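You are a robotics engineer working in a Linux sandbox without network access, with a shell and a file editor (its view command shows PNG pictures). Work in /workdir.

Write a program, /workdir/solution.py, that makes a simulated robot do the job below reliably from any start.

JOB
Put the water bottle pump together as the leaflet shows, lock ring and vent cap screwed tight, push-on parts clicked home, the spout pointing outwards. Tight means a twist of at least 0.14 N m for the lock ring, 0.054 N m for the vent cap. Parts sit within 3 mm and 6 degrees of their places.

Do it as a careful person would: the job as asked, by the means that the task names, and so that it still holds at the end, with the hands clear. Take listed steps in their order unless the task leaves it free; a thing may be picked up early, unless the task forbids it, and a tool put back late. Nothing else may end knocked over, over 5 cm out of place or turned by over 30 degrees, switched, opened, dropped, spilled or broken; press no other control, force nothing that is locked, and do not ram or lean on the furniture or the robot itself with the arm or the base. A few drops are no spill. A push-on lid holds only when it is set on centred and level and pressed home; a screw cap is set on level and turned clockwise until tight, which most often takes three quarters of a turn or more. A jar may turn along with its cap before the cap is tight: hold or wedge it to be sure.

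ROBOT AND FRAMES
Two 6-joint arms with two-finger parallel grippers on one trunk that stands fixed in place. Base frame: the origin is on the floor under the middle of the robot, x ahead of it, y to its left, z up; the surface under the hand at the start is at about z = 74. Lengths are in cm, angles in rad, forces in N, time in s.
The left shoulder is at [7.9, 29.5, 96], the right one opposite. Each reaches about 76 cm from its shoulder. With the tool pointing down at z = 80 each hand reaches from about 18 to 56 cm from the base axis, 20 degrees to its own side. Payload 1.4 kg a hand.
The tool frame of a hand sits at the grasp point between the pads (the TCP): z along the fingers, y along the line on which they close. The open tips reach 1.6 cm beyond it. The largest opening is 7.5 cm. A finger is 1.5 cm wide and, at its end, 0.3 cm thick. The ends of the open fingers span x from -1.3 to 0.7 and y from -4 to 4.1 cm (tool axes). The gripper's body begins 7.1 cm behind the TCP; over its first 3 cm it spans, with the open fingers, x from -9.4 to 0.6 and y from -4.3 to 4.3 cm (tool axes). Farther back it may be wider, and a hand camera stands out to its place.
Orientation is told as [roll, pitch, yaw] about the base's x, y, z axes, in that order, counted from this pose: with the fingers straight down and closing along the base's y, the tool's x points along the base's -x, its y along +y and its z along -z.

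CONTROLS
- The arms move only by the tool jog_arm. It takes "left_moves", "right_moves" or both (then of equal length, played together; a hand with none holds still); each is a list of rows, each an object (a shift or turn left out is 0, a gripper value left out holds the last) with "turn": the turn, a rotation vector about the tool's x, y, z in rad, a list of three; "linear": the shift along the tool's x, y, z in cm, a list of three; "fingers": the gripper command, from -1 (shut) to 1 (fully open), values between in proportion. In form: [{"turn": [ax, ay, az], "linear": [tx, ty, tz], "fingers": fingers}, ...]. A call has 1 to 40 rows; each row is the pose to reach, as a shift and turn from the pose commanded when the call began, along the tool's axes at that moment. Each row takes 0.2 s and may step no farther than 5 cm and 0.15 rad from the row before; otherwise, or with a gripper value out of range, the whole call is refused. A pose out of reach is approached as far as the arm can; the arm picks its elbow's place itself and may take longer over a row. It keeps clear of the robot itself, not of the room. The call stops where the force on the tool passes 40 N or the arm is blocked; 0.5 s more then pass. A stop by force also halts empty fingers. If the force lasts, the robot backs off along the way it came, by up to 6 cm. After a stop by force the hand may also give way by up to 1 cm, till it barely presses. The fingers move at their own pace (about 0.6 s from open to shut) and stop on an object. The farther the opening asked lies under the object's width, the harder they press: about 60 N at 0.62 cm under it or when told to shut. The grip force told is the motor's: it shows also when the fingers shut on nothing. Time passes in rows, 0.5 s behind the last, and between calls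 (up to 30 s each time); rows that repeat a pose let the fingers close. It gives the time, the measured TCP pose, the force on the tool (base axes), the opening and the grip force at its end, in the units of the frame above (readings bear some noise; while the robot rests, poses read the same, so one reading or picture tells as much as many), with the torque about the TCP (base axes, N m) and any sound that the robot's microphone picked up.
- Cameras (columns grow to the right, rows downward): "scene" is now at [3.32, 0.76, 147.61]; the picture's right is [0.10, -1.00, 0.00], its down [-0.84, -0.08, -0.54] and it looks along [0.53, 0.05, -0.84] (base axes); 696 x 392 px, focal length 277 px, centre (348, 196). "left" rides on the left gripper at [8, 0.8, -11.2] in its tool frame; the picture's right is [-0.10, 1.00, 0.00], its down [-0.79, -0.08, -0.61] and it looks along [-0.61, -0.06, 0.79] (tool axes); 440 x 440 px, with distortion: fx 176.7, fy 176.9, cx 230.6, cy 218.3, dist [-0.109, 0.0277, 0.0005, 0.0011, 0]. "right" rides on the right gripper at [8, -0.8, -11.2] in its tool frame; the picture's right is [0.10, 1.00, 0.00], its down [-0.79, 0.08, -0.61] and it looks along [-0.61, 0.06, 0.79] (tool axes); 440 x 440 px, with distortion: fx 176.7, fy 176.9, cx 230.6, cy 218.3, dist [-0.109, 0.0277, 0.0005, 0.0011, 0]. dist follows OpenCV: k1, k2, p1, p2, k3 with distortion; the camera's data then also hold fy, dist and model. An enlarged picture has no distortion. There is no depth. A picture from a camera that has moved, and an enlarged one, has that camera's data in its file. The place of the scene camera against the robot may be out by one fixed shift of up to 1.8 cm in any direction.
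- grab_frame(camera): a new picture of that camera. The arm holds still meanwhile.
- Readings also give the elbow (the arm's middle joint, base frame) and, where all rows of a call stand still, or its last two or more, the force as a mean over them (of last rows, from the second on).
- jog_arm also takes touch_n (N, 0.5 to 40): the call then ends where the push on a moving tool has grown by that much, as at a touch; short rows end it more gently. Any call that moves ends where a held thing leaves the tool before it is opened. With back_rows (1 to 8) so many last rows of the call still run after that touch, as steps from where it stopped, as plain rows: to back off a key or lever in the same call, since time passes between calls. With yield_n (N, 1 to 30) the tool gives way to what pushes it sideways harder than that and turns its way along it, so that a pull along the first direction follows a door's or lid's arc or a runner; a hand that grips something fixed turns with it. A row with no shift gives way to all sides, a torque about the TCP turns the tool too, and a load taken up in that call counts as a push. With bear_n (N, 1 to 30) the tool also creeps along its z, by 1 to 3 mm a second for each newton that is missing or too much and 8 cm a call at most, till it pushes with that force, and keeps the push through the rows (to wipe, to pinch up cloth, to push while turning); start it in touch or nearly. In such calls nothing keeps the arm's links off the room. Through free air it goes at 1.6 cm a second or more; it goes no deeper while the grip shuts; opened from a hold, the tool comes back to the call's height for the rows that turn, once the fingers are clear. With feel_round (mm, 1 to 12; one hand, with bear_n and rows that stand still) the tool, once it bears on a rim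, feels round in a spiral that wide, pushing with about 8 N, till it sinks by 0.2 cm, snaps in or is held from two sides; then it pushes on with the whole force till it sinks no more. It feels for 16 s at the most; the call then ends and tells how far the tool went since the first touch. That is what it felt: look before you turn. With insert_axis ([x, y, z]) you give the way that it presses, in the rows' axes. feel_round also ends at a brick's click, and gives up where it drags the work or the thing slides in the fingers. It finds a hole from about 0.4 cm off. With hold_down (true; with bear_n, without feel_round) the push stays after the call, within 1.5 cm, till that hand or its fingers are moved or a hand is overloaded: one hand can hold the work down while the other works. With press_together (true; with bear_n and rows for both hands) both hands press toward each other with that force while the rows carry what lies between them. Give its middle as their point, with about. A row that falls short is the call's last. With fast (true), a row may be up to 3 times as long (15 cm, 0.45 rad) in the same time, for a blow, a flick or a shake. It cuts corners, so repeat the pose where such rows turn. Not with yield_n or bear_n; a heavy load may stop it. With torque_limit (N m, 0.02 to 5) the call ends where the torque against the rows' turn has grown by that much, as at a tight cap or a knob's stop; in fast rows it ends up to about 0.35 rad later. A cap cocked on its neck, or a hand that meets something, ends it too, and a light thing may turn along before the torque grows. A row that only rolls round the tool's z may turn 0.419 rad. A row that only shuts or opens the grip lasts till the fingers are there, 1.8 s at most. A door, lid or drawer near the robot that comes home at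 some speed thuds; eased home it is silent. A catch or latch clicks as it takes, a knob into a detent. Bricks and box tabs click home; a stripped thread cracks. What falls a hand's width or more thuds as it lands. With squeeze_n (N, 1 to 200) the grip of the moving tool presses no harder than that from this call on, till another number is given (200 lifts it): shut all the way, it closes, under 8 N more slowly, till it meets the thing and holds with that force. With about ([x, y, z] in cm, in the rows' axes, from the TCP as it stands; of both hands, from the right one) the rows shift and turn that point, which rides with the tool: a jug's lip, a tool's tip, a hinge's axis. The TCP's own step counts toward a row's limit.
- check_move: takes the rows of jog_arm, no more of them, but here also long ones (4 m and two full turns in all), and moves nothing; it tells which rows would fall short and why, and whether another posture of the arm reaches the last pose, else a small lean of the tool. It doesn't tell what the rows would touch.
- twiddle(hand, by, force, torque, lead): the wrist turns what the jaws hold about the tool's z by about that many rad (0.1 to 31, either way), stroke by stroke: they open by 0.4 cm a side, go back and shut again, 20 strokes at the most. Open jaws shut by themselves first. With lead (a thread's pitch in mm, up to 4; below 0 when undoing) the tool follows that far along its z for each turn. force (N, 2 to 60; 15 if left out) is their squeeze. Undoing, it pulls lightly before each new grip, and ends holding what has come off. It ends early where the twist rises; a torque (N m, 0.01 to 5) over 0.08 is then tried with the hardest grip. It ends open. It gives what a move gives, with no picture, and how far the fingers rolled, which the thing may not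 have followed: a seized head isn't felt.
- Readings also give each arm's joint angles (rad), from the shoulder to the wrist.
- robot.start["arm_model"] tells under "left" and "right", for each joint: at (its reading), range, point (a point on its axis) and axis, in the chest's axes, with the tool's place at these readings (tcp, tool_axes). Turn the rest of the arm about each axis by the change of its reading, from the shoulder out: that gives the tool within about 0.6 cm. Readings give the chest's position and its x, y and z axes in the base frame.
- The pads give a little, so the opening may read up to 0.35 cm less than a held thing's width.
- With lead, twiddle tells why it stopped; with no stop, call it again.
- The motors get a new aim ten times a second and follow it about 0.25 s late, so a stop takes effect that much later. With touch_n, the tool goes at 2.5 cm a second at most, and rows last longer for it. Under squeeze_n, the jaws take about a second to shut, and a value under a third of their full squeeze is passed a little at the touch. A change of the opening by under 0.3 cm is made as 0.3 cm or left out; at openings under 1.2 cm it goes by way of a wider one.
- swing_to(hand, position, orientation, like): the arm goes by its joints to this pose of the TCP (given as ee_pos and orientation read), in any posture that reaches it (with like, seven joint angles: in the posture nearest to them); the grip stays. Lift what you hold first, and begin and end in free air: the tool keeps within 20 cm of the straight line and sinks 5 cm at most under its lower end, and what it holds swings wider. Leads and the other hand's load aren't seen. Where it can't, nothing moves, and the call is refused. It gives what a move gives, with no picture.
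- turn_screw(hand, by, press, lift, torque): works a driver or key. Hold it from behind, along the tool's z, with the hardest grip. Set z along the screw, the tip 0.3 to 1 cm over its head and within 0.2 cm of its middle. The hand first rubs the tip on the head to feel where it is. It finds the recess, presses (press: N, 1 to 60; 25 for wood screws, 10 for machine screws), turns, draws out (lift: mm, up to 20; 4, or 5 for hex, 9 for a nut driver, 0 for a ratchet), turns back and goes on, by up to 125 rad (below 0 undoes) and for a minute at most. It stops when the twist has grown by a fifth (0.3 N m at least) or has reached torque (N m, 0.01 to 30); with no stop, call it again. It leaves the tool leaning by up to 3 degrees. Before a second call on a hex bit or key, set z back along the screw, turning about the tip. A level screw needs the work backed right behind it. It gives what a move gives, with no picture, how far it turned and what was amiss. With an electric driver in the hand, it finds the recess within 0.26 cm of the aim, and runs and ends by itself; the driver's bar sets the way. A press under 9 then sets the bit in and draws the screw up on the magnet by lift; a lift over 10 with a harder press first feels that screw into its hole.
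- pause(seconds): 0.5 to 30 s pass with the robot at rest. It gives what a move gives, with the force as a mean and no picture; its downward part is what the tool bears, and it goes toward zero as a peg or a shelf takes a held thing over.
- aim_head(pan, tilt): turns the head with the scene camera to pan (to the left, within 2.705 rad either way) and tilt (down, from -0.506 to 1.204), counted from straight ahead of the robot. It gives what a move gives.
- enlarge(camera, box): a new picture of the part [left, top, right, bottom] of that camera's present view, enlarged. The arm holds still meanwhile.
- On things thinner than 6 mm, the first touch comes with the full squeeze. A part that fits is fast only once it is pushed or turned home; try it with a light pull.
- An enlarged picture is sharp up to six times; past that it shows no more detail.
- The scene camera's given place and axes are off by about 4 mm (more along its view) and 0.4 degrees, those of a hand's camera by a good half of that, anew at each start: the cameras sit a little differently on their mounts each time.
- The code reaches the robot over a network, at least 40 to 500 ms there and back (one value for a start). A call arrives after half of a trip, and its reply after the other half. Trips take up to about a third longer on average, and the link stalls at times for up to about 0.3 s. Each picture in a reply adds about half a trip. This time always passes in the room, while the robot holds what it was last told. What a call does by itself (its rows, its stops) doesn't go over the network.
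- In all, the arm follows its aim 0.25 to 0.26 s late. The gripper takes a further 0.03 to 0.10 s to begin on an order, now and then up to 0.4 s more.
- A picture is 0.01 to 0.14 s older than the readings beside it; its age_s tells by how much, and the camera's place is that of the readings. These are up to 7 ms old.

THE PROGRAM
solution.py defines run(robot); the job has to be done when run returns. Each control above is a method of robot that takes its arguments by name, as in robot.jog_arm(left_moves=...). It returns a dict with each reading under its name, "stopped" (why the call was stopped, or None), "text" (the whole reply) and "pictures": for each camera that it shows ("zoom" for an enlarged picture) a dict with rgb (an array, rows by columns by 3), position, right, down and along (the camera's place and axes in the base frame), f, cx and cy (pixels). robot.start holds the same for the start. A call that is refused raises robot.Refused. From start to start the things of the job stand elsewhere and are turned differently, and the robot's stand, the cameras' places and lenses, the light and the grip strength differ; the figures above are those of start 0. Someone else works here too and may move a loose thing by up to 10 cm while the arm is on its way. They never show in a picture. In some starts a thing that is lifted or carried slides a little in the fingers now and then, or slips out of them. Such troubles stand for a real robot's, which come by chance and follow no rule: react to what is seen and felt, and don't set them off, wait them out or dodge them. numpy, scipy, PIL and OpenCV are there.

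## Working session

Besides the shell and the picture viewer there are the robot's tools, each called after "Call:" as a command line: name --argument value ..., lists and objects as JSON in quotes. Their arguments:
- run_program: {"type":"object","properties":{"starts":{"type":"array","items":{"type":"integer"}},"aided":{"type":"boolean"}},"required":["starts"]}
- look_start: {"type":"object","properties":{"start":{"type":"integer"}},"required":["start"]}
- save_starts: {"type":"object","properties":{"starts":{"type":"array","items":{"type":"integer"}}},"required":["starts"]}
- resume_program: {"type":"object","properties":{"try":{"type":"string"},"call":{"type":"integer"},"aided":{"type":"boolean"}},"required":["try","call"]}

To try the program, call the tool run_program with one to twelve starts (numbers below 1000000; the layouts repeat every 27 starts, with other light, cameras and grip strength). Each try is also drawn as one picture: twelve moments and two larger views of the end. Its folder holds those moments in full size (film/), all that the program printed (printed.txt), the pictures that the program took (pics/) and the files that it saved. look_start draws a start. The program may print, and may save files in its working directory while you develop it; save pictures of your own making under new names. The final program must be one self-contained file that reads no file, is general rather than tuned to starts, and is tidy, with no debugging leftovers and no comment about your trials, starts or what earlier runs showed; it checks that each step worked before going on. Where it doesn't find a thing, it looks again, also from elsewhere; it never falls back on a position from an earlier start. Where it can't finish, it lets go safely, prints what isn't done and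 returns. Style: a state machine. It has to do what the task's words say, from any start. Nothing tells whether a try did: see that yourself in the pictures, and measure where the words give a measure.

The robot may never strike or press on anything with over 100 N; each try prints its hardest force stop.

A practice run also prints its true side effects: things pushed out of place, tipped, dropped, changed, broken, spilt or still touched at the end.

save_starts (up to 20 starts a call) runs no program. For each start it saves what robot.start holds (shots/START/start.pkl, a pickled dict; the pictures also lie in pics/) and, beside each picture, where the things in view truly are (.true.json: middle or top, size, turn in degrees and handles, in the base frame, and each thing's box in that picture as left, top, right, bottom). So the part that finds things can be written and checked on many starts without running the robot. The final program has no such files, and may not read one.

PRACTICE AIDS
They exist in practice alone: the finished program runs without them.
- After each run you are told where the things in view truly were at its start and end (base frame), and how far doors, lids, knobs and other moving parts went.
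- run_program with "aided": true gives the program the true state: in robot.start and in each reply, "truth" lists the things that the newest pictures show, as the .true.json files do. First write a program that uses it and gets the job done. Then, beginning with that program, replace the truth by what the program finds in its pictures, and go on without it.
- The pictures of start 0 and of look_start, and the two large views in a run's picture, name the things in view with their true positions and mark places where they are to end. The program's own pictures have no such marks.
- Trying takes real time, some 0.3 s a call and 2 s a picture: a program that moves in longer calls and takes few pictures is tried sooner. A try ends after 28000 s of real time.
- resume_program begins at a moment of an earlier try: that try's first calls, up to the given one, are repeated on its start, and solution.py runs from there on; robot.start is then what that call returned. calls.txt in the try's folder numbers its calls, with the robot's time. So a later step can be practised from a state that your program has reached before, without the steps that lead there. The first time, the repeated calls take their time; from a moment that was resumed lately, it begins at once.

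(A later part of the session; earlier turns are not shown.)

```bash
cd /workdir; cat src/a_geometry.py src/c_parts.py src/f_belief.py
```

```text
import re

import cv2
import numpy as np
from scipy import ndimage
from scipy.spatial import ConvexHull
from scipy.spatial.distance import cdist
from scipy.spatial.transform import Rotation

# ---------------------------------------------------------------- geometry
# Lengths are in cm and angles in rad. A pose is a 4 x 4 matrix.

EX, EY, EZ = np.eye(3)
DOWN = np.diag([-1.0, 1.0, -1.0])      # tool axes with the fingers straight down
TABLE = 74.0


def norm(v):
    return float(np.sqrt(np.dot(v, v)))


def unit(v):
    return np.asarray(v, float) / max(norm(v), 1e-12)


def cross(a, b):
    return np.array([a[1] * b[2] - a[2] * b[1], a[2] * b[0] - a[0] * b[2], a[0] * b[1] - a[1] * b[0]])


def rot(v):
    """The rotation matrix of a rotation vector."""
    return cv2.Rodrigues(np.array(v, float))[0]


def rotvec(R):
    s = 0.5 * np.array([R[2, 1] - R[1, 2], R[0, 2] - R[2, 0], R[1, 0] - R[0, 1]])
    c = 0.5 * (R[0, 0] + R[1, 1] + R[2, 2] - 1)
    if c < -0.9:
        return Rotation.from_matrix(R[:3, :3]).as_rotvec()
    return unit(s) * np.arctan2(norm(s), c)


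def swing(a, b):
    """The shortest rotation that takes direction a to direction b."""
    c = cross(a, b)
    return rot(unit(c) * np.arctan2(norm(c), np.dot(a, b)))


def pose(t=(0, 0, 0), R=None):
    T = np.eye(4)
    T[:3, 3] = t
    if R is not None:
        T[:3, :3] = R
    return T


def inv(T):
    return pose(-T[:3, :3].T @ T[:3, 3], T[:3, :3].T)


def apply(T, points):
    return np.asarray(points, float) @ T[:3, :3].T + T[:3, 3]


def nudged(T, d):
    """T shifted by d[:3] and turned about its own origin by d[3:], both in the outer frame."""
    return pose(T[:3, 3] + d[:3], rot(d[3:]) @ T[:3, :3])


def gap(A, B):
    """The shift and turn that take pose B to pose A."""
    return np.r_[A[:3, 3] - B[:3, 3], rotvec(A[:3, :3] @ B[:3, :3].T)]


def lifted(T, height):
    return pose(T[:3, 3] + height * EZ, T[:3, :3])


def heading(angle):
    return np.array([np.cos(angle), np.sin(angle), 0.0])


def azimuth(v):
    return float(np.arctan2(v[1], v[0]))


def wrap(angle):
    return (angle + np.pi) % (2 * np.pi) - np.pi


def angle_between(a, b):
    return float(np.arctan2(norm(cross(a, b)), np.dot(a, b)))


def tool_axes(yaw, lean=0.0):
    """Tool axes turned by yaw about the vertical, the fingertips then leant away from the camera's side."""
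    return rot(heading(yaw - np.pi / 2) * lean) @ rot(EZ * yaw) @ DOWN


def tool_yaw(T):
    return azimuth(T[:3, 1]) - np.pi / 2



# ---------------------------------------------------------------- the parts of the pump
# A part's frame has its origin in the middle of its foot and z up as it sits in the pump.
# The body's x runs along its outlet arm, the spout's x along its tube.

OUTLET, VENT = 5.03, -4.83
TIPPED = rot(EY * np.pi / 2)


class Kind:
    """What is known of a part beforehand.

    colour: log(red / green) and log(blue / green), less those of the table top.
    bulk: upright cylinders (x, foot, top, radius) that enclose it.
    width, hold, squeeze: the grip's width, the height of the TCP over its foot, and the grip's force.
    seat: its place in the body's frame. entry: the height over that at which it is set on.
    facing: the hand's yaws in the body's frame that keep clear of the pump, each with its leeway.
    lying: its other resting poses.
    """

    def __init__(self, name, colour, shape, bulk, width, hold, squeeze=30, seat=(0, 0, 0), entry=0.0,
                 facing=((0, np.pi),), lying=(), round_=True):
        self.name, self.colour, self.shape, self.bulk = name, np.array(colour), shape, np.array(bulk, float)
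        self.width, self.hold, self.squeeze, self.seat, self.entry = width, hold, squeeze, pose(seat), entry
        self.facing, self.lying, self.round = facing, list(lying), round_
        rim = np.array([heading(a) for a in np.arange(12) * np.pi / 6])
        self.skin = np.vstack([r * rim + (x, 0, z) for x, z0, z1, r in bulk
                               for z in np.linspace(z0, z1, 2 + int((z1 - z0) / 1.5))])
        self.middle = (self.skin.min(0) + self.skin.max(0)) / 2
        self.radius = np.linalg.norm(self.skin - self.middle, axis=1).max()
        self.height, self.across = self.skin[:, 2].max(), np.ptp(self.skin[:, 1])

    def allows(self, yaw):
        return any(abs(wrap(yaw - middle)) <= leeway for middle, leeway in self.facing)


def on_side(height, slope=0.0):
    return pose(height * EZ, rot(EY * slope) @ TIPPED)


def on_head(height):
    return pose(height * EZ, DOWN)


BODY = Kind(
    "pump body", (-0.165, 0.115),
    [Turned([(0, 0, 0), (3.42, 0, .5), (3.22, 2.57, 1), (2.47, 3.39, .6), (2.47, 5.68, .5), (2.4, 5.79, .5),
             (2.16, 5.79, .3), (2.09, 5.67, .7), (2.09, 3.96, .7), (.84, 3.96, .7), (.84, 5.39, 1), (.69, 5.39, .6),
             (.44, 5.08, 1), (.44, 3, 0), (0, 3, 0)]),
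     Turned([(.46, 3.37, .4), (.46, 4.59, .5), (.32, 4.8, .5), (0, 4.8, 0)], pose(OUTLET * EX)),
     Turned([(.36, 3.16, .2), (.36, 4.2, .2), (.28, 4.32, .4), (0, 4.32, 0)], pose(VENT * EX), outline=0.3),
     *rounded_bar(2, 5.9, .88, 1.39, 3.37, .3), *rounded_bar(-2, -5.59, .77, 1.78, 3.16, .3)],
    [(0, 0, 2.9, 3.4), (0, 2.9, 5.8, 2.47), (3.9, 1.4, 3.4, .9), (OUTLET, 1.4, 3.4, 1), (OUTLET, 3.4, 4.8, .46),
     (-3.8, 1.8, 3.2, .8), (VENT, 1.8, 3.2, .9), (VENT, 3.2, 4.4, .4)],
    width=4.9, hold=5.6, facing=((0, 0.9), (np.pi, 0.9)), round_=False)
SEAL = Kind(
    "seal ring", (0.55, -0.05),
    [Turned([(1.2, 0, 0), (1.9, 0, .2), (2, .1, .5), (2, .7, .8), (1.9, .8, .4), (1.2, .8, .4), (1.1, .7, .8),
             (1.1, .1, .6), (1.2, 0, 0)])],
    [(0, 0, .8, 2)], width=4.0, hold=1.85, squeeze=3, seat=(0, 0, 4.0), entry=1.6)
BALL = Kind(
    "valve ball", (-0.55, -0.08), [Ball((0, 0, .8), .8)],
    [(0, 0, 1.6, .8)], width=1.6, hold=1.95, squeeze=12, seat=(0, 0, 5.01))
DISH = Kind(
    "dish", (-0.17, 0.11),
    [Turned([(0, 0, 0), (1.9, 0, 0), (2.7, .92, .7), (2.6, 1.05, .7), (0, .4, 0)], outline=0)],
    [(0, 0, 1.05, 2.7)], width=5.4, hold=2.0)
CAGE = Kind(
    "valve cage", (-0.02, -0.57),
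    [Turned([(.9, 0, 0), (1.29, 0, .6), (1.29, .8, .4), (1.2, .81, 0), (1.2, 2.19, 0), (1.29, 2.2, .4),
             (1.29, 2.5, .3), (1.2, 2.6, .8), (0, 2.6, 0)])],
    [(0, 0, 2.6, 1.3)], width=2.58, hold=2.95, seat=(0, 0, 4.85), entry=0.6, lying=[on_side(1.29), on_head(2.6)])
BELLOWS = Kind(
    "bellows", (-0.28, 0.225),
    [Turned([(0, 0, 0), (2.01, 0, .5), (2.01, .96, 1), (1.3, .97, 0),
             *[corner for i in range(6) for corner in ((1.3, 1.13 + .81 * i, 0), (1.86, 1.535 + .81 * i, .6))],
             (1.59, 5.99, .5), (.9, 6.2, .6), (.9, 7, .8), (.72, 7.2, .6), (0, 7.2, 0)])],
    [(0, 0, 1, 2.02), (0, 1, 6, 1.86), (0, 6, 7.2, .9)],
    width=3.7, hold=3.7, squeeze=12, seat=(0, 0, 4.8), entry=2.3, lying=[on_side(2.03, 0.035)])
RING = Kind(
    "lock ring", (0.11, 0.52),
    [Turned([(2.5, 0, 0), (2.9, 0, .5), (2.9, 1.78, 0), (2.835, 1.88, 1), (1.91, 1.88, 1), (1.91, 1.55, .5),
             (2.5, 1.54, 0), (2.5, 0, 0)], outline=0.6)],
    [(0, 0, 1.9, 2.9)], width=5.8, hold=2.15, squeeze=60, seat=(0, 0, 4.36), entry=4.3,
    lying=[on_side(2.9), on_head(1.88)])
CAP = Kind(
    "vent cap", (0.23, -0.37),
    [Turned([(0, 0, 0), (1.1, 0, .5), (1.1, 1.5, 0), (1.05, 1.6, 1), (0, 1.6, 0)], outline=0.6)],
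    [(0, 0, 1.6, 1.1)], width=2.2, hold=2.05, seat=(VENT, 0, 3.2), entry=0.7,
    facing=((np.pi, 0.55),), lying=[on_side(1.1), on_head(1.6)])
PIPE = Kind(
    "riser pipe", (-0.17, 0.12),
    [Turned([(0, 1.4, 0), (.49, 1.39, 0), (.49, .1, .4), (.6, 0, .5), (.955, 0, 1), (.955, 1.6, .6), (.705, 1.8, .8),
             (.705, 4.8, .8), (.465, 4.81, .3), (.465, 5.8, .4), (.31, 6, .6), (0, 6, 0)])],
    [(0, 0, 1.7, .96), (0, 1.7, 4.8, .71), (0, 4.8, 6, .47)],
    width=1.41, hold=4.9, seat=(OUTLET, 0, 3.38), entry=0.9, facing=((0, 0.7),), lying=[on_side(1.08, 0.078)])
SPOUT = Kind(
    "spout", (-0.45, 0.42),
    [Turned([(0, 1.4, 0), (.48, 1.39, 0), (.48, .15, .3), (.62, 0, .5), (.955, 0, 1), (.955, 2.62, .6),
             (.71, 2.82, .5), (0, 2.82, 0)]),
     Turned([(.5, 0, 0), (.5, 6.05, 0)], pose(2.02 * EZ, TIPPED)),
     Turned([(0, 0, 0), (.52, 0, 1), (.61, 2.38, .3), (.44, 2.64, .5), (0, 2.64, 0)], pose(6.05 * EX))],
    [(0, 0, 2.82, .96), (1.7, 1.5, 2.5, .5), (3, 1.5, 2.5, .5), (4.4, 1.5, 2.5, .5), (6.05, 0, 2.64, .6)],
    width=1.91, hold=2.3, seat=(OUTLET, 0, 8.18), entry=0.8, round_=False,
    lying=[pose(0.955 * EZ, rot(EY * 0.057) @ rot(EX * s * np.pi / 2)) for s in (1, -1)])
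TOP = Kind(
    "press top", (-0.62, 0.485),
    [Turned([(0, 0, 0), (2.6, 0, .6), (2.6, 1.5, 1), (2.1, 1.95, .6), (.85, 1.95, 1), (.68, 1.95, 1), (.28, 1.95, 1),
             (0, 1.95, 0)])],
    [(0, 0, 1.95, 2.6)], width=5.2, hold=1.9, seat=(0, 0, 10.9), entry=0.6,
    facing=((0, 0.8), (np.pi, 0.8)), lying=[on_side(2.6), on_head(1.95)])
STEPS = [SEAL, BALL, CAGE, BELLOWS, RING, CAP, PIPE, SPOUT, TOP]


# ---------------------------------------------------------------- the hand, in its tool frame

OPENING = 7.5
TIP = 1.6
FINGER = np.array([(1.45, -0.55, 0.3), (0.4, -1.5, 0.48), (-1.25, -2.8, 0.76), (-3, -5.2, 1.4), (-4.4, -7.5, 1.95),
                   (-5.4, -9.4, 2.35), (-6.5, -9.4, 2.35)])     # z, far edge in x, thickness
FINGER_EDGE = 0.7                                               # the edge on the camera's side
FINGERTIPS = [Wire([(-2.74, s * 3.8, -1.23), (-.52, s * 3.75, 1.37), (.64, s * 3.75, 1.37), (.64, s * 4.01, 1.37),
                    (.64, s * 4.49, -1.25), (.64, s * 5.17, -3.2)]) for s in (-1, 1)]
FINGER_HULLS = {s: [Hull([(x, s * y, z + 0.05) for z, far, thick in rows for x in (far - 0.07, FINGER_EDGE + 0.03)
                          for y in (-0.05, thick + 0.07)]) for rows in (FINGER[:3], FINGER[2:])] for s in (-1, 1)}
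PALM = [Hull([(x, y, z) for x in (-9.4, 0.7) for y in (-4.2, 4.2) for z in (-8.5, -6.1)])]
FINGER_BEADS = np.array([(x, t / 2, min(z + 0.15, TIP - t / 2), t / 2) for z, far, t in FINGER[:-1]
                         for x in np.linspace(far + t / 2, FINGER_EDGE - t / 2, 2 + int(-far / 1.3))])
HAND_BEADS = np.array([*[(x, y, -7.4, 1.3) for x in (-8.2, -5.7, -3.2, -0.6) for y in (-3, 0, 3)],
                       (-4.4, 0, -10.5, 3.2), (-4.4, 0, -13.5, 3.2), (-8.2, 0, -9.5, 1.5), (-4.4, 0, -16.6, 4.2),
                       (1, 0, -11, 0.7), (3, 0, -11, 0.7), (5, 0, -11, 0.7)])
BULKY_BEADS = len(HAND_BEADS) + 10      # those of the hand, its camera and the arm's links


# ---------------------------------------------------------------- what is believed about the scene

def lever(origin, point):
    """How a shift and a turn about origin appear at point."""
    x, y, z = point - origin
    A = np.eye(6)
    A[:3, 3:] = [[0, z, -y], [-z, 0, x], [y, -x, 0]]
    return A


def twice(R):
    A = np.zeros((6, 6))
    A[:3, :3] = A[3:, 3:] = R
    return A


def variance(*sigmas):
    return np.diag(np.square(np.hstack(sigmas)))


class Belief:
    """A Kalman filter over the errors of the arms, the scene camera and the parts' poses.

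    Each owner of errors has correct(step), and terms(point), which tells how they move that point."""

    def __init__(self):
        self.slots, self.cov = {}, np.zeros((0, 0))

    def start(self, owner, cov):
        if owner not in self.slots:
            self.slots[owner] = np.arange(len(cov)) + len(self.cov)
            self.cov = np.pad(self.cov, (0, len(cov)))
        self.fade(owner, np.zeros(len(cov)), cov)

    def fade(self, owner, keep, noise):
        slot = self.slots[owner]
        self.cov[slot] *= keep[:, None]
        self.cov[:, slot] *= keep
        self.cov[np.ix_(slot, slot)] += noise

    def rows(self, thing, against, point):
        """How all errors show in the pose of one thing against another."""
        H = np.zeros((6, len(self.cov)))
        for sign, source in ((1, thing), (-1, against)):
            for owner, block in source.terms(point):
                H[:, self.slots[owner]] += sign * block
        return H

    def update(self, H, info, pull):
        """Takes in a measurement, given by its information matrix and that times its residual."""
        PH = self.cov @ H.T
        gain = PH @ np.linalg.inv(np.eye(6) + info @ H @ PH)
        step = gain @ pull
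        self.cov -= gain @ info @ PH.T
        self.cov = (self.cov + self.cov.T) / 2
        for owner, slot in self.slots.items():
            owner.correct(step[slot])


class Part:
    """A part and its pose: on the table, or in the frame of the hand or the body that carries it."""

    def __init__(self, kind, belief):
        self.kind, self.belief = kind, belief
        self.local, self.parent, self.fitted = None, None, []

    @property
    def pose(self):
        return self.local if self.parent is None else self.parent.pose @ self.local

    @property
    def known(self):
        return self.local is not None and getattr(self.parent, "known", True)

    @property
    def middle(self):
        return apply(self.pose, self.kind.middle)

    @property
    def upright(self):
        return self.pose[2, 2] > 0.97

    def put(self, T, parent, cov):
        self.parent, self.local = parent, T if parent is None else inv(parent.pose) @ T
        self.belief.start(self, cov)

    def rest(self, T, within=0.3):
        """Stands or lies on the table at about T."""
        exact = 0.003 if abs(T[2, 2]) > 0.97 else 0.02
        self.put(T, None, variance(within, within, 3 * exact + 0.02, exact, exact, min(within / 5, 0.3)))

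    def loosen(self, cov):
        self.belief.fade(self, np.ones(6), cov)

    def correct(self, step):
        if self.local is not None:
            self.local = nudged(self.local, step)

    def terms(self, point):
        block = lever(self.pose[:3, 3], point)
        if self.parent is None:
            return [(self, block)]
        return [(self, block @ twice(self.parent.pose[:3, :3])), *self.parent.terms(point)]

    def members(self):
        """Its kind and the kinds of the parts fitted to it, with their poses in its frame."""
        return [(self.kind, np.eye(4))] + [(part.kind, part.local) for part in self.fitted]

    def bears(self, kind):
        return any(part.kind is kind for part in self.fitted)

    def shapes(self):
        return [(kind.shape, at) for kind, at in self.members()]

    def skin(self):
        return np.vstack([apply(at, kind.skin) for kind, at in self.members()])

    def columns(self):
        """Upright columns (x, y, radius, top) that cover it."""
        T = self.pose
        if not self.upright:
            p = apply(T, self.skin())
            return np.c_[p[:, :2], np.full(len(p), 0.2), p[:, 2]]
        tops = np.vstack([np.c_[apply(T @ at, np.c_[k.bulk[:, 0], 0 * k.bulk[:, 0], k.bulk[:, 2]]), k.bulk[:, 3]]
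                          for k, at in self.members()])
        return tops[:, [0, 1, 3, 2]]
```

```bash
cd /workdir; cat src/e_chain.py src/g_arm.py
```

```text
# ---------------------------------------------------------------- kinematics

REAL_JOINTS = [0, 1, 3, 4, 5, 6]


class Chain:
    """An arm as the robot describes it: a turret, three parallel joints, a wrist and a roll."""

    def __init__(self, start, side):
        model = start["arm_model"][side]
        chest = pose(start["chest position"], np.array(start["chest axes"]).T)
        self.low, self.high = np.array(model["range"])[REAL_JOINTS].T
        self.points = apply(chest, np.array(model["point"])[REAL_JOINTS])
        self.axes = np.array([unit(chest[:3, :3] @ model["axis"][j]) for j in REAL_JOINTS])
        self.tool = chest @ pose(model["tcp"], Rotation.from_matrix(np.array(model["tool_axes"]).T).as_matrix())
        self.tool, self.points, self.axes = self.unfold(-np.array(model["at"])[REAL_JOINTS])
        self.wrist = self.points[4] + self.axes[4] * ((self.points[5] - self.points[4]) @ self.axes[4])
        self.wrist_in_tool = apply(inv(self.tool), self.wrist)
        self.links = np.diff([complex(p[2], p[0]) for p in (*self.points[1:4], self.wrist)])

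    def unfold(self, q):
        """The tool's pose, and a point on each joint's axis with its direction."""
        R, t, points, axes = np.eye(3), np.zeros(3), [], []
        for p, a, angle in zip(self.points, self.axes, q):
            points.append(R @ p + t)
            axes.append(R @ a)
            R = R @ rot(a * angle)
            t = points[-1] - R @ p
        return pose(t, R) @ self.tool, np.array(points), np.array(axes)

    def forward(self, q):
        return self.unfold(q)[0]

    def jacobian(self, q, point):
        """How the joints shift and turn a point that rides with the tool."""
        _, points, axes = self.unfold(q)
        return np.vstack([np.cross(axes, point - points).T, axes.T])

    def inverse(self, T):
        """The joint angles for a tool pose, elbow up and ranges unchecked; None beyond the arm's length."""
        base, (upper, fore, last) = self.points[0], self.links
        w = apply(T, self.wrist_in_tool) - base
        turret = azimuth(w)
        R = rot(-turret * EZ) @ T[:3, :3]
        pitch = np.arctan2(R[0, 2], R[2, 2])
        bend = np.arccos(np.clip(R[:, 2] @ self.tool[:3, 2], -1, 1))
        roll = rotvec(rot(-bend * self.axes[4]) @ rot(-pitch * EY) @ R @ self.tool[:3, :3].T) @ self.axes[5]
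        shoulder = self.points[1] - base
        d = complex(w[2] - shoulder[2], np.hypot(w[0], w[1]) - shoulder[0]) - last * np.exp(1j * pitch)
        c = (abs(d) ** 2 - abs(upper) ** 2 - abs(fore) ** 2) / (2 * abs(upper) * abs(fore))
        if abs(c) > 1:
            return None
        elbow = np.arccos(c) - np.angle(fore / upper)
        lift = np.angle(d / (upper + fore * np.exp(1j * elbow)))
        return np.array([turret * self.axes[0, 2], lift, elbow, wrap(pitch - lift - elbow), bend, roll])

    def room(self, q):
        """How far the joints are from their ends and the elbow from being straight."""
        straight = -np.angle(self.links[1] / self.links[0])
        return min((q - self.low).min(), (self.high - q).min(), (q[2] - straight) / 2)


# ---------------------------------------------------------------- moving an arm
# The joints are soft springs with friction: a joint comes to rest a lag short of its aim.
# All moves are therefore made in joint space, with the aim led by that lag.

STIFFNESS = np.array([80, 80, 80, 10, 10, 10]) * 100.0          # N cm / rad
RUN_UP = np.array([0.008, 0.02, 0.016, 0.025, 0.025, 0.025])    # a joint is set finely from this far back
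EASE = np.array([0.003, 0, 0.008, 0.017, 0.009, 0.008])         # and then its aim is eased off, so that it stays
HOVER = 0.03                                                    # the shoulder's turn for the last descent
SLACK = np.array([0.0008, 0.0008, 0.001, 0.002, 0.002, 0.002])


class Setback(Exception):
    """Something didn't go as planned, and the step has to be taken up again."""


class Link:
    """The robot; every reply updates both arms."""

    def __init__(self, robot):
        self.robot, self.arms, self.heard = robot, [], ""

    def call(self, name, **arguments):
        reply = getattr(self.robot, name)(**arguments)
        if "left_ee_pos" in reply:
            self.heard += reply["text"]
            for arm in self.arms:
                arm.read(reply)
        return reply


class Arm:
    """An arm with its gripper and camera. q are the joints as read, aim as commanded, pose is the true tool pose."""

    def __init__(self, link, side, belief):
        start = link.robot.start
        self.link, self.side, self.belief, self.chain = link, side, belief, Chain(start, side)
        self.sign = 1 if side == "left" else -1
        self.way = np.array([1, 1, 1, -1, 1, 1])
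        self.lag = np.array([[7, 29, 11, 25, 20, 15], [7, 29, 23, 25, 20, 15]]) / 1000
        # Joint offsets, backlash, sag, passing slack, the base's pose and the tool's.
        self.errors = np.r_[np.zeros(6), [-0.002, -0.001, -0.001, -0.004, -0.004, -0.004], np.zeros(21)]
        belief.start(self, variance([0.03] * 6, [0.002] * 6, [0.006] * 3, SLACK, [0.4] * 3, [0.008] * 3,
                                    [0.25] * 3, [0.006] * 3))
        self.q = self.aim = np.array(start[side + "_joint angles"])[REAL_JOINTS]
        self.read(start)
        self.aim, self.strain, self.aim_known = self.q.copy(), np.zeros(6), True
        self.load, self.grasp, self.held_width, self.mount_error = None, None, 0.0, np.eye(4)
        self.lens = {key: value for key, value in start["pictures"][side].items() if key != "rgb"}
        self.mount = inv(self.reading) @ camera_frame(self.lens)
        self.home = np.array([-0.35, -0.15, 1.75, 1.2, np.pi / 2, 0])
        link.arms.append(self)

    # ------------------------------------------------------------ where it is

    def read(self, reply):
        def own(name):
            return np.array(reply[f"{self.side}_{name}"], float)
        self.reading = pose(own("ee_pos"), Rotation.from_euler("xyz", own("orientation")).as_matrix() @ DOWN)
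        q = self.chain.inverse(self.reading)
        coarse = own("joint angles")[REAL_JOINTS]
        q = coarse if q is None or abs(q - coarse).max() > 0.02 else q
        keep = np.ones(len(self.errors))
        keep[15:21] = np.exp(-np.sqrt(abs(q - self.q)))
        self.errors *= keep
        self.belief.fade(self, keep, variance(np.zeros(15), SLACK * np.sqrt(1 - keep[15:21] ** 2), np.zeros(12)))
        self.q, self.width, self.grip_force = q, float(own("width")), float(own("grip_force"))
        self.wrench = np.r_[own("ft_force"), 100 * own("ft_torque")]

    def joint_terms(self, q, play):
        """How the first 21 errors turn the joints."""
        pitch = np.cumsum(q[1:4])
        arms = np.sin(pitch + np.angle(self.chain.links)) * (1, 1, 0.8)
        sag = np.zeros((6, 3))
        sag[1:4] = np.diag(np.cumsum(arms[::-1])[::-1])
        return np.c_[np.eye(6), np.diag(play), sag, np.eye(6)]

    def ends(self):
        base = pose(self.chain.points[0])
        return nudged(base, self.errors[21:27]) @ inv(base), nudged(np.eye(4), self.errors[27:])

    @property
    def play(self):
        return np.tanh((self.aim - self.q) / 0.006)

    def pose_at(self, q, play=None):
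        base, tool = self.ends()
        return base @ self.chain.forward(q + self.joint_terms(q, self.way if play is None else play) @ self.errors[:21]) @ tool

    @property
    def pose(self):
        return self.pose_at(self.q, self.play)

    def joints_for(self, T, room=0.06):
        """The joints, as read, that put the tool at T; None if it can't get there."""
        base, tool = self.ends()
        q = self.chain.inverse(inv(base) @ T @ inv(tool))
        if q is not None:
            q = q - self.joint_terms(q, self.way) @ self.errors[:21]
            if self.chain.room(q) >= room:
                return q
        return None

    def terms(self, point):
        T = self.pose
        joints = self.chain.jacobian(self.q + self.errors[:6], point) @ self.joint_terms(self.q, self.play)
        return [(self, np.c_[joints, lever(self.chain.points[0], point), lever(T[:3, 3], point) @ twice(T[:3, :3])])]

    def correct(self, step):
        self.errors += step

    def believed(self, told=None):
        """Where the hand's camera truly is, given where the robot says it is."""
        return self.pose @ inv(self.mount_error) @ (self.mount if told is None else inv(self.reading) @ told)

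    def beads(self, q=None, width=None, own_view=False):
        """Spheres that cover the arm: the fingers first, then the hand and the links."""
        q, width = self.q if q is None else q, self.width if width is None else width
        T, points, _ = self.chain.unfold(q + self.joint_terms(q, self.way) @ self.errors[:21])
        base, tool = self.ends()
        fingers = FINGER_BEADS + (0, width / 2, 0, 0)
        lens = np.zeros((0, 4)) if own_view else [np.r_[self.mount[:3, 3], 1.8]]
        hand = np.vstack([fingers, fingers * (1, -1, 1, 1), HAND_BEADS, lens])
        links = [np.r_[points[i] + s * (points[i + 1] - points[i]), 4.2] for i in (1, 2) for s in (0.25, 0.5, 0.75, 1)]
        links = np.array([*links, np.r_[points[4], 3.8]])
        return np.vstack([np.c_[apply(base @ T @ tool, hand[:, :3]), hand[:, 3]],
                          np.c_[apply(base, links[:, :3]), links[:, 3]]])

    def screens(self, own_view):
        """The arm as shapes that hide things from a camera."""
        T = self.pose
        rest = self.beads(own_view=own_view)[2 * len(FINGER_BEADS) + 12:]
        return [*[(FINGER_HULLS[s], T @ pose(s * self.width / 2 * EY)) for s in (-1, 1)], (PALM, T),
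                ([Beads(rest)], np.eye(4))]

    # ------------------------------------------------------------ commands

    def send(self, aims, width=None, **options):
        """Takes the aim through these joint angles, a row or more for each. Tells why it stopped, if it did."""
        path, last = [], self.aim
        for aim in aims:
            step = gap(self.chain.forward(aim), self.chain.forward(last))
            count = 1 + int(max(norm(step[:3]) / 3.6, norm(step[3:]) / 0.125, abs(aim - last).max() / 0.14))
            path += [last + (aim - last) * (i + 1) / count for i in range(count)]
            last = aim
        fingers = {} if width is None else {"fingers": float(np.clip(2 * width / OPENING - 1, -1, 1))}
        for first in range(0, len(path), 40):
            back = inv(self.chain.forward(self.aim))
            poses = [back @ self.chain.forward(aim) for aim in path[first:first + 40]]
            rows = [{"linear": T[:3, 3].tolist(), "turn": rotvec(T[:3, :3]).tolist(), **fingers} for T in poses]
            self.aim = path[first:first + 40][-1].copy()
            reply = self.link.call("jog_arm", **{self.side + "_moves": rows}, **options)
            short = re.search(r"short by ([\d.]+) cm and ([\d.]+) rad", reply["text"])
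            trouble = reply["stopped"] or (short and (float(short[1]) > 0.3 or float(short[2]) > 0.12) and short[0])
            if trouble:
                self.aim, self.aim_known = self.q + self.strain / 2, False
                return trouble
        return None

    def run(self, aims, width=None, **options):
        trouble = self.send(aims, width, **options)
        if trouble:
            raise Setback(f"the {self.side} arm stopped: {trouble}")

    def lead(self, way):
        """The lag of each joint when it goes that way."""
        return np.where(way > 0, self.lag[1], -self.lag[0]) * (way != 0)

    def learn_lag(self, aim, way):
        for j in np.flatnonzero(way):
            seen = np.clip((aim[j] - self.q[j]) * way[j], -0.01, 0.07)
            self.lag[int(way[j] > 0), j] += 0.6 * (seen - self.lag[int(way[j] > 0), j])

    def follow(self, path, width=None, strains=None, **options):
        """Takes the joints themselves through these angles; strains are their deflections by a push."""
        aims, last = [], self.q
        lead = np.clip(self.aim - self.q - self.strain, -self.lag[0] - 0.005, self.lag[1] + 0.005)
        for q, strain in zip(path, strains or [np.zeros(6)] * len(path)):
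            going = abs(q - last) > 0.002
            lead = np.where(going, self.lead(np.sign(q - last)), lead)
            if abs(q - last).max() > 0.12:
                aims.append(last + lead + 0.15 * (q - last))
            aims.append(q + lead + strain)
            last, self.strain = q, strain
        self.run(aims, width, **options)

    def strain_for(self, q, point, force):
        """The deflection of the joints that pushes down at point with this force."""
        return -force * self.chain.jacobian(q + self.errors[:6], point)[2] / STIFFNESS

    def find_aim(self):
        """After a stop the commanded pose is unknown; a move to an absolute pose, in free air, settles it."""
        if not self.aim_known:
            T = self.chain.forward(self.q)
            self.aim, self.strain = self.q.copy(), np.zeros(6)
            self.link.call("swing_to", hand=self.side, position=T[:3, 3].tolist(), like=np.insert(self.q, 2, 0).tolist(),
                           orientation=Rotation.from_matrix(T[:3, :3] @ DOWN).as_euler("xyz").tolist())
            self.aim_known = True

    def line(self, T, step=1.2):
        """The joints along the straight way from here to T; None if part of it is out of reach."""
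        here = self.pose
        d = gap(T, here)
        count = 1 + int(max(norm(d[:3]) / step, norm(d[3:]) / 0.1))
        path = [self.joints_for(nudged(here, d * (i + 1) / count), room=0.03) for i in range(count)]
        return None if any(q is None for q in path) else path

    def slide_to(self, T, width=None, step=1.2, **options):
        path = self.line(T, step)
        if path is None:
            raise Setback(f"the {self.side} arm can't go straight there")
        self.follow(path, width, **options)

    def set_joints(self, target, chosen):
        """Sets the chosen joints finely: each steps back and comes up from its usual side."""
        way = self.way * chosen
        behind = (target - self.q) * way > RUN_UP
        back = np.where(chosen, target - way * RUN_UP + self.lead(np.where(behind, way, -way)), self.aim)
        end = np.where(chosen, target + self.lead(way), self.aim)
        self.run([back, back, back, (back + end) / 2, end, end, end, end - way * EASE])
        self.learn_lag(end, way)

    def nearest(self, T, point, chosen, weights):
        """The joints that come nearest to T when only the chosen ones turn, and the weighted miss at point."""
        local, q = apply(inv(T), point), self.q.copy()
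        play = np.where(chosen, self.way, self.play)
        for _ in range(4):
            here = self.pose_at(q, play)
            miss = weights * np.r_[point - apply(here, local), gap(T, here)[3:]]
            J = weights[:, None] * self.chain.jacobian(q + self.errors[:6], apply(here, local))[:, chosen]
            q[chosen] += np.linalg.lstsq(J, miss, rcond=None)[0]
        return q, miss

    def hover(self, T, point, within=0.08, tilt=0.02, turn=0.05, height=HOVER):
        """Stands so that the shoulder alone, coming down, takes the tool to T. Tells if it had to move."""
        weights = 1 / np.array([within, within, within, tilt, tilt, turn])
        for attempt in range(7):
            for joints, enough in (([1], 1.0), ([0, 1, 3], 0.7), ([0, 1, 3, 4, 5], 0.7), (range(6), np.inf)):
                chosen = np.isin(range(6), joints)
                q, miss = self.nearest(T, point, chosen, weights)
                if max(norm(miss[:3]), norm(miss[3:5]), abs(miss[5])) < enough * (1 + 0.1 * attempt):
                    break
            q[1] -= height
            chosen &= abs(q - self.q) > 0.0004
            chosen[1] = abs(q[1] - self.q[1]) > 0.3 * height
            if not chosen.any():
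                return attempt > 0
            self.set_joints(q, chosen)
        return True

    def descend(self, T, point):
        """Comes down from hovering, by the shoulder alone, till point is at its height or touches."""
        shoulder = np.arange(6) == 1
        q, _ = self.nearest(T, point, shoulder, np.array([0, 0, 1, 0, 0, 0]))
        end = np.where(shoulder, q + np.maximum(self.lead(self.way), 0.026), self.aim)
        self.run([(self.aim + end) / 2, end])
        for _ in range(2):
            if q[1] - self.q[1] > 0.003:
                self.run([self.aim + shoulder * (q[1] - self.q[1] + 0.002)])

    def sink(self, T, point, depth):
        """Goes straight down the line of T by depth, by the shoulder and the wrist alone."""
        top = apply(self.pose @ inv(T), point)[2] - point[2]
        moving, weights = np.isin(range(6), [1, 3]), np.array([1, 1, 3, 0, 0, 0])
        heights = top - np.linspace(0, depth, 1 + int(np.ceil(depth / 0.3)))[1:]
        self.follow([self.nearest(lifted(T, h), point + h * EZ, moving, weights)[0] for h in heights])

    def bear(self, point, force):
        """Pushes straight down at point, from where it is, and keeps pushing."""
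        rest = self.q + self.lead(self.way) * (0, 1, 0, 0.5, 0, 0)
        self.strain = self.strain_for(self.q, point, force)
        self.run([rest + share * self.strain for share in (0.2, 0.4, 0.6, 0.8, 0.9, 1, 1, 1)])

    def relax(self, width=None):
        strain, self.strain = self.strain, np.zeros(6)
        self.run([self.q + share * strain for share in (0.7, 0.35, 0)], width)

    def circle(self, centre, lean, yaws, press=0.0):
        """Turns the hand through these yaws, its fingertips round centre, pressing down meanwhile."""
        path = [self.joints_for(tip_at(centre, tool_axes(yaw, lean)), 0.03) for yaw in yaws]
        if any(q is None for q in path):
            raise Setback(f"the {self.side} arm can't turn there")
        self.follow(path, strains=[self.strain_for(q, centre, press * min(1, (i + 1) / 2)) for i, q in enumerate(path)])

    def open(self, width):
        self.run([self.aim] * 2, min(width, OPENING))

    def shut(self, force):
        self.run([self.aim] * 3, 0, squeeze_n=force)
```

```bash
cd /workdir; cat src/i_plan.py src/j_hands.py
```

```text
# ---------------------------------------------------------------- planning

class Room:
    """What one arm has to keep clear of, as things stand."""

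    def __init__(self, sight, arm, leave_out, other):
        self.arm, self.table = arm, sight.table
        standing = [p for p in sight.parts if p.local is not None and p.parent is None and p not in leave_out]
        self.columns = np.vstack([self.table.strangers, *(part.columns() for part in standing)])
        self.other = other

    def distance(self, beads):
        """The least distance from these spheres to the things on the table."""
        beads = beads[beads[:, 2] - beads[:, 3] < TABLE + Table.TALL + 3]
        if not len(beads):
            return 9.0
        wall = np.maximum(self.table.from_walls(beads), beads[:, 2] - TABLE - Table.TALL) - beads[:, 3]
        aside = cdist(beads[:, :2], self.columns[:, :2]) - self.columns[:, 2]
        over = beads[:, 2:3] - self.columns[:, 3]
        d = np.hypot(np.maximum(aside, 0), np.maximum(over, 0)) + np.minimum(np.maximum(aside, over), 0)
        return min(wall.min() + 0.5, (d - beads[:, 3:]).min(initial=9.0))

    def clearance(self, q, width=None, carried=None, low=False):
        """The arm's least distance from anything. With low, the fingers may come down to the table."""
        beads = self.arm.beads(q, width)
        if carried is not None:
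            beads = np.vstack([np.c_[apply(self.arm.pose_at(q), carried), np.full(len(carried), 0.1)], beads])
        height = (beads[:, 2] - beads[:, 3] - TABLE)[-BULKY_BEADS if low else 0:].min()
        near = self.other[self.other[:, 3] > 1] if abs(self.other[0, 1] - beads[0, 1]) > 25 else self.other
        partner = (cdist(beads[:, :3], near[:, :3]) - beads[:, 3:] - near[:, 3]).min()
        trunk = (np.hypot(np.maximum(beads[:, 0] - 11, 0), np.maximum(abs(beads[:, 1]) - 16, 0)) - beads[:, 3]).min()
        return min(self.distance(beads), height, partner, trunk)

    def along(self, path, **how):
        """The least clearance on the way through these joint angles."""
        least = np.inf
        for a, b in zip(path, path[1:]):
            count = 1 + int((abs(b - a) * (50, 50, 40, 25, 18, 12)).max() / 2)
            least = min(least, *(self.clearance(a + (b - a) * (i + 1) / count, **how) for i in range(count)))
        return least

    def route(self, goal, width, carried):
        """Joint angles that lead to the goal well clear of everything."""
        arm, how = self.arm, dict(width=width, carried=carried)
        enough = min(2.5, self.clearance(arm.q, **how) - 0.2, self.clearance(goal, **how) - 0.2)

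        def raised(q, by):
            return np.clip(q + by * np.array([0, -1, 0.1, 0.6, 0, 0]), arm.chain.low + 0.06, arm.chain.high - 0.06)

        def drawn_in(q, by):
            return q + by * (np.r_[q[0], arm.home[1:]] - q)

        vias = [[]] + [[raised(arm.q, by), raised(goal, by)] for by in (0.1, 0.2, 0.35)]
        vias += [[raised(arm.q, a), drawn_in(raised(arm.q, a), b), drawn_in(raised(goal, a), b), raised(goal, a)]
                 for a in (0.03, 0.15, 0.3) for b in (0.5, 1.0)]
        best = (-np.inf, None)
        for via in vias:
            best = max(best, (self.along([arm.q, *via, goal], **how), [*via, goal]), key=lambda b: b[0])
            if best[0] >= enough:
                break
        if best[0] < min(0.5, enough - 0.5):
            raise Setback(f"no clear way for the {arm.side} arm")
        return best[1]


class Grasp:
    """A way to take a part that rests at some pose: the arm, the tool's pose in the part's frame, and the widths."""

    def __init__(self, arm, part, rest, T, width, slant=0.0):
        self.arm, self.rest, self.tool, self.width, self.slant = arm, rest, inv(rest) @ T, width, slant
        self.opening = min(width + 1.8, OPENING)
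        self.rise = max(apply(rest, part.skin())[:, 2].max() + 2.2 - apply(T, TIP * EZ)[2], 3.5)

    def above(self, T):
        """Where the hand waits before it goes down to T."""
        return pose(T[:3, 3] + self.rise * (EZ - 0.6 * T[:3, 2] * (1, 1, 0)), T[:3, :3])


def tip_at(place, R):
    """The tool pose with these axes whose fingertips' lowest point is at place."""
    return pose(place - R @ (0.1 - 0.6 * np.clip(R[2, 0] / 0.55, -1, 1), 0, TIP), R)


def from_above(kind, yaw=np.pi, lean=0.0):
    """The tool's pose in the frame of an upright part that it holds."""
    return tip_at((kind.hold - TIP) * EZ, tool_axes(yaw, lean))


def grasps(arm, part):
    """The ways in which the arm might take the part where it is."""
    kind, T = part.kind, part.pose
    ahead = azimuth(T[:3, 3] - arm.chain.points[0])
    if abs(T[2, 2]) > 0.9:
        taken, raised = (RING, RING.seat[2, 3]) if part.bears(RING) else (kind, 0.0)
        foot = pose(np.r_[T[:2, 3], apply(T, kind.skin)[:, 2].min() + raised])
        for lean in (0, 0.2, 0.4, 0.6, 0.78):
            turns = np.arange(-1.8, 1.9, 0.3) if lean < 0.3 else np.arange(-0.9, 1, 0.3)
            for yaw in [azimuth(-T[:3, 0])] if kind is SPOUT else ahead + turns:
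                if not part.bears(CAP) or kind.allows(yaw - azimuth(T[:3, 0])):
                    yield Grasp(arm, part, T, foot @ from_above(taken, yaw, lean), taken.width, lean)
        return
    axis = unit(T[:3, 0 if kind is SPOUT else 2] * (1, 1, 0))
    for sense in (1, -1):
        spot, width = {SPOUT: ((3.55 - 0.35 * sense, 0, 2.02), 1.0), PIPE: ((0, 0, 0.75), 1.91)}.get(
            kind, ((0, 0, min(kind.height / 2, 2.3)), kind.width))
        centre = apply(T, spot)
        for lean in (0, 0.2, -0.2, 0.45, 0.75):
            for roll in (0, 0.25, -0.25, 0.5, -0.5):
                R = rot(axis * roll) @ tool_axes(azimuth(sense * axis), lean)
                depth = min(0.7, (centre[2] - TABLE - 0.17 - abs(R[2, 1]) * (width / 2 + 1.1)) / np.cos(roll))
                if depth > 0.05:
                    place = centre - depth * rot(axis * roll) @ EZ
                    yield Grasp(arm, part, T, tip_at(place, R), width, np.hypot(lean, 2 * roll))


def standing(room, grasp, T, spare=0.0):
    """How well the arm can go down to tool pose T and up again: the clearance, or None if it can't."""
    down, up = room.arm.joints_for(T, 0.1 + spare), room.arm.joints_for(grasp.above(T), 0.08 + spare)
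    if down is None or up is None:
        return None
    clear = min(room.clearance(q, grasp.opening, low=True) for q in (down, (down + up) / 2, up))
    return min(clear, 2.5, 8 * room.arm.chain.room(down)) if clear > 0.5 else None


def sweep(room, centre, lean, middle, leeway, width):
    """The tool yaws, from the largest down, over which the hand can turn round an upright part at centre."""
    def free(yaw):
        q = room.arm.joints_for(tip_at(centre, tool_axes(yaw, lean)), 0.15)
        return q is not None and room.clearance(q, width) > 1.0

    yaws = middle + np.linspace(leeway, -leeway, 1 + int(np.ceil(leeway / 0.05)))
    labels, count = ndimage.label([free(yaw) for yaw in yaws])
    return max((yaws[labels == i + 1] for i in range(count)), key=len, default=[])


# ---------------------------------------------------------------- taking and putting

class Lost(Setback):
    """A part isn't where it was believed to be."""

    def __init__(self, part):
        super().__init__(f"the {part.kind.name} is not where it was")
        self.part = part


class Hands:
    """The two arms' everyday skills."""

    def __init__(self, robot):
        self.link, self.belief = Link(robot), Belief()
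        self.arms = [Arm(self.link, side, self.belief) for side in ("left", "right")]
        clearest_first = (SEAL, DISH, BALL, CAGE, RING, CAP, TOP, SPOUT, BELLOWS, BODY, PIPE)
        self.parts = {kind: Part(kind, self.belief) for kind in clearest_first}
        self.body, dish, ball = self.parts[BODY], self.parts[DISH], self.parts[BALL]
        ball.local, ball.parent, dish.fitted = pose(0.4 * EZ), dish, [ball]
        self.belief.start(ball, variance([0.03] * 3, [0.01] * 3))
        self.sight = Sight(self.link, self.belief, list(self.parts.values()))

    def partner(self, arm):
        return self.arms[arm is self.arms[0]]

    def room(self, arm, leave_out=(), alone=False):
        partner = self.partner(arm)
        return Room(self.sight, arm, leave_out, partner.beads(partner.home if alone else None))

    def travel(self, arm, goal, width=None):
        """Goes to these joint angles by a clear way."""
        arm.find_aim()
        carried = None if arm.load is None else apply(arm.load.local, arm.load.skin())
        arm.follow(self.room(arm).route(goal, max(arm.width, width or 0), carried), width)
        self.check_load(arm)

    def park(self, arm):
        if abs(arm.q - arm.home).max() > 0.1:
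            self.travel(arm, arm.home)

    def check_load(self, arm):
        part = arm.load
        if part is not None and arm.width < 0.6 * arm.held_width:
            arm.load, part.parent, part.local = None, None, None
            raise Lost(part)

    def viewpoint(self, arm, point, turn, lean, distance):
        """Joints from which the hand's camera sees the point just ahead of the fingers; None if there are none."""
        R = tool_axes(azimuth(point - arm.chain.points[0]) + turn, lean)
        lens = arm.mount[:3, 3]
        q = arm.joints_for(pose(point - R @ (lens + distance * unit(np.array([3.5, 0, 1.5]) - lens)), R), 0.1)
        return q if q is not None and self.room(arm).clearance(q) > 3.5 else None

    def calibrate(self, arm):
        """Learns the arm's errors by looking at the parts from a few sides."""
        self.park(self.partner(arm))
        loose = [p for p in self.parts.values() if p.local is not None and p.parent is None]
        lens_known, seen = False, 0
        for spot, turn, lean in (((40, 12), 0, 0.15), ((44, 0), 1.2, 0.1), ((40, 28), -1.2, 0.1), ((58, 8), 0, 0.6),
                                 ((34, 0), -0.7, 0.0), ((48, 20), 0.5, 0.4)):
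            spot = np.array([spot[0], arm.sign * spot[1], TABLE])
            for part in sorted(loose, key=lambda p: norm(p.middle - spot) - 2 * p.kind.across):
                q = self.viewpoint(arm, part.middle, turn, lean, 25.0)
                if q is not None:
                    self.travel(arm, q, OPENING)
                    lens_known = lens_known or self.sight.calibrate_lens(arm)
                    view = self.sight.zoom(arm, part.middle, 10.0)
                    for near in sorted(loose, key=lambda p: norm(p.middle - part.middle))[:4]:
                        if view.inside(view.project(near.middle), 25):
                            seen += self.sight.measure(view, near, least=0.6)
                    break
            if seen >= 9:
                break
        return lens_known and seen >= 3

    def choose_grasp(self, part, cost):
        """The grasp with the most room and the least cost, and what cost made of it; cost gives None for a useless one."""
        options = []
        for arm in self.arms:
            room = self.room(arm, [part, part.parent], alone=True)
            for grasp in grasps(arm, part):
                clear = standing(room, grasp, part.pose @ grasp.tool)
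                if clear is not None:
                    q = arm.joints_for(part.pose @ grasp.tool)
                    options.append((2 * grasp.slant + 0.25 * abs(q[5]) - clear, grasp))
        best = (np.inf, None, None)
        for own, grasp in sorted(options, key=lambda option: option[0]):
            if own < best[0]:
                more = cost(grasp)
                if more is not None and own + more[0] < best[0]:
                    best = (own + more[0], grasp, more[1])
        return best[1:]

    def reach(self, part, grasp):
        """Looks, goes down round the part, looks again and lands the open fingers."""
        arm, sign = grasp.arm, part.parent if part.parent is self.parts[DISH] else part
        planned = part.pose
        self.travel(arm, arm.joints_for(grasp.above(planned @ grasp.tool), 0.03), grasp.opening)
        if not self.sight.look(arm, sign, reach=1.5):
            raise Lost(sign)
        if norm(gap(part.pose, planned) * (1, 1, 1, 5, 5, 5)) > 2.5:
            raise Setback(f"the {part.kind.name} has moved")
        T = part.pose @ grasp.tool
        arm.slide_to(lifted(T, 1.4))
        arm.hover(T, apply(T, TIP * EZ), within=0.25, tilt=0.03)
        if not self.sight.look(arm, sign, least=0.4):
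            raise Lost(sign)
        T = part.pose @ grasp.tool
        arm.hover(T, apply(T, TIP * EZ), within=0.12, tilt=0.02)
        arm.descend(T, apply(T, TIP * EZ))

    def take(self, part, grasp):
        """Shuts the fingers on the part."""
        arm = grasp.arm
        self.reach(part, grasp)
        local = inv(arm.pose) @ part.pose
        arm.shut(part.kind.squeeze)
        if not grasp.width - 0.6 < arm.width < grasp.width + 0.35:
            arm.open(grasp.opening)
            raise Lost(part)
        if isinstance(part.parent, Part) and part in part.parent.fitted:
            part.parent.fitted.remove(part)
        if part.upright and part.kind.round:
            local[1, 3] = local[1, 2] * (local[2, 3] - 0.5) / local[2, 2]
        part.put(arm.pose @ local, arm, variance(0.1, 0.12, 0.12, 0.02, 0.03, 0.03))
        arm.load, arm.grasp, arm.held_width = part, grasp, arm.width

    def lift(self, arm, height):
        """Goes up, and back along the fingers if they lean."""
        T = arm.pose
        arm.slide_to(pose(T[:3, 3] + height * (EZ - 0.6 * T[:3, 2] * (1, 1, 0)), T[:3, :3]))
        self.check_load(arm)

    def pick(self, part, grasp):
        self.park(self.partner(grasp.arm))
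        self.take(part, grasp)
        self.lift(grasp.arm, 4)

    def release(self, arm, by):
        arm.open(arm.width + by)
        arm.load = None

    def put_down(self, arm, place):
        """Sets what the hand holds on the table with this pose."""
        part, grasp = arm.load, arm.grasp
        self.travel(arm, arm.joints_for(grasp.above(place @ grasp.tool), 0.03))
        self.sight.look(arm, part)
        T = lifted(place, -0.05) @ inv(part.local)
        arm.slide_to(lifted(T, 1.4))
        arm.hover(T, place[:3, 3], within=0.3, tilt=0.025, turn=0.05)
        arm.descend(T, place[:3, 3])
        self.check_load(arm)
        self.release(arm, 1.8)
        part.rest(set_down(part.kind, part.pose, part.pose[:3, 3] + 100 * EZ))
        self.lift(arm, grasp.rise)
```

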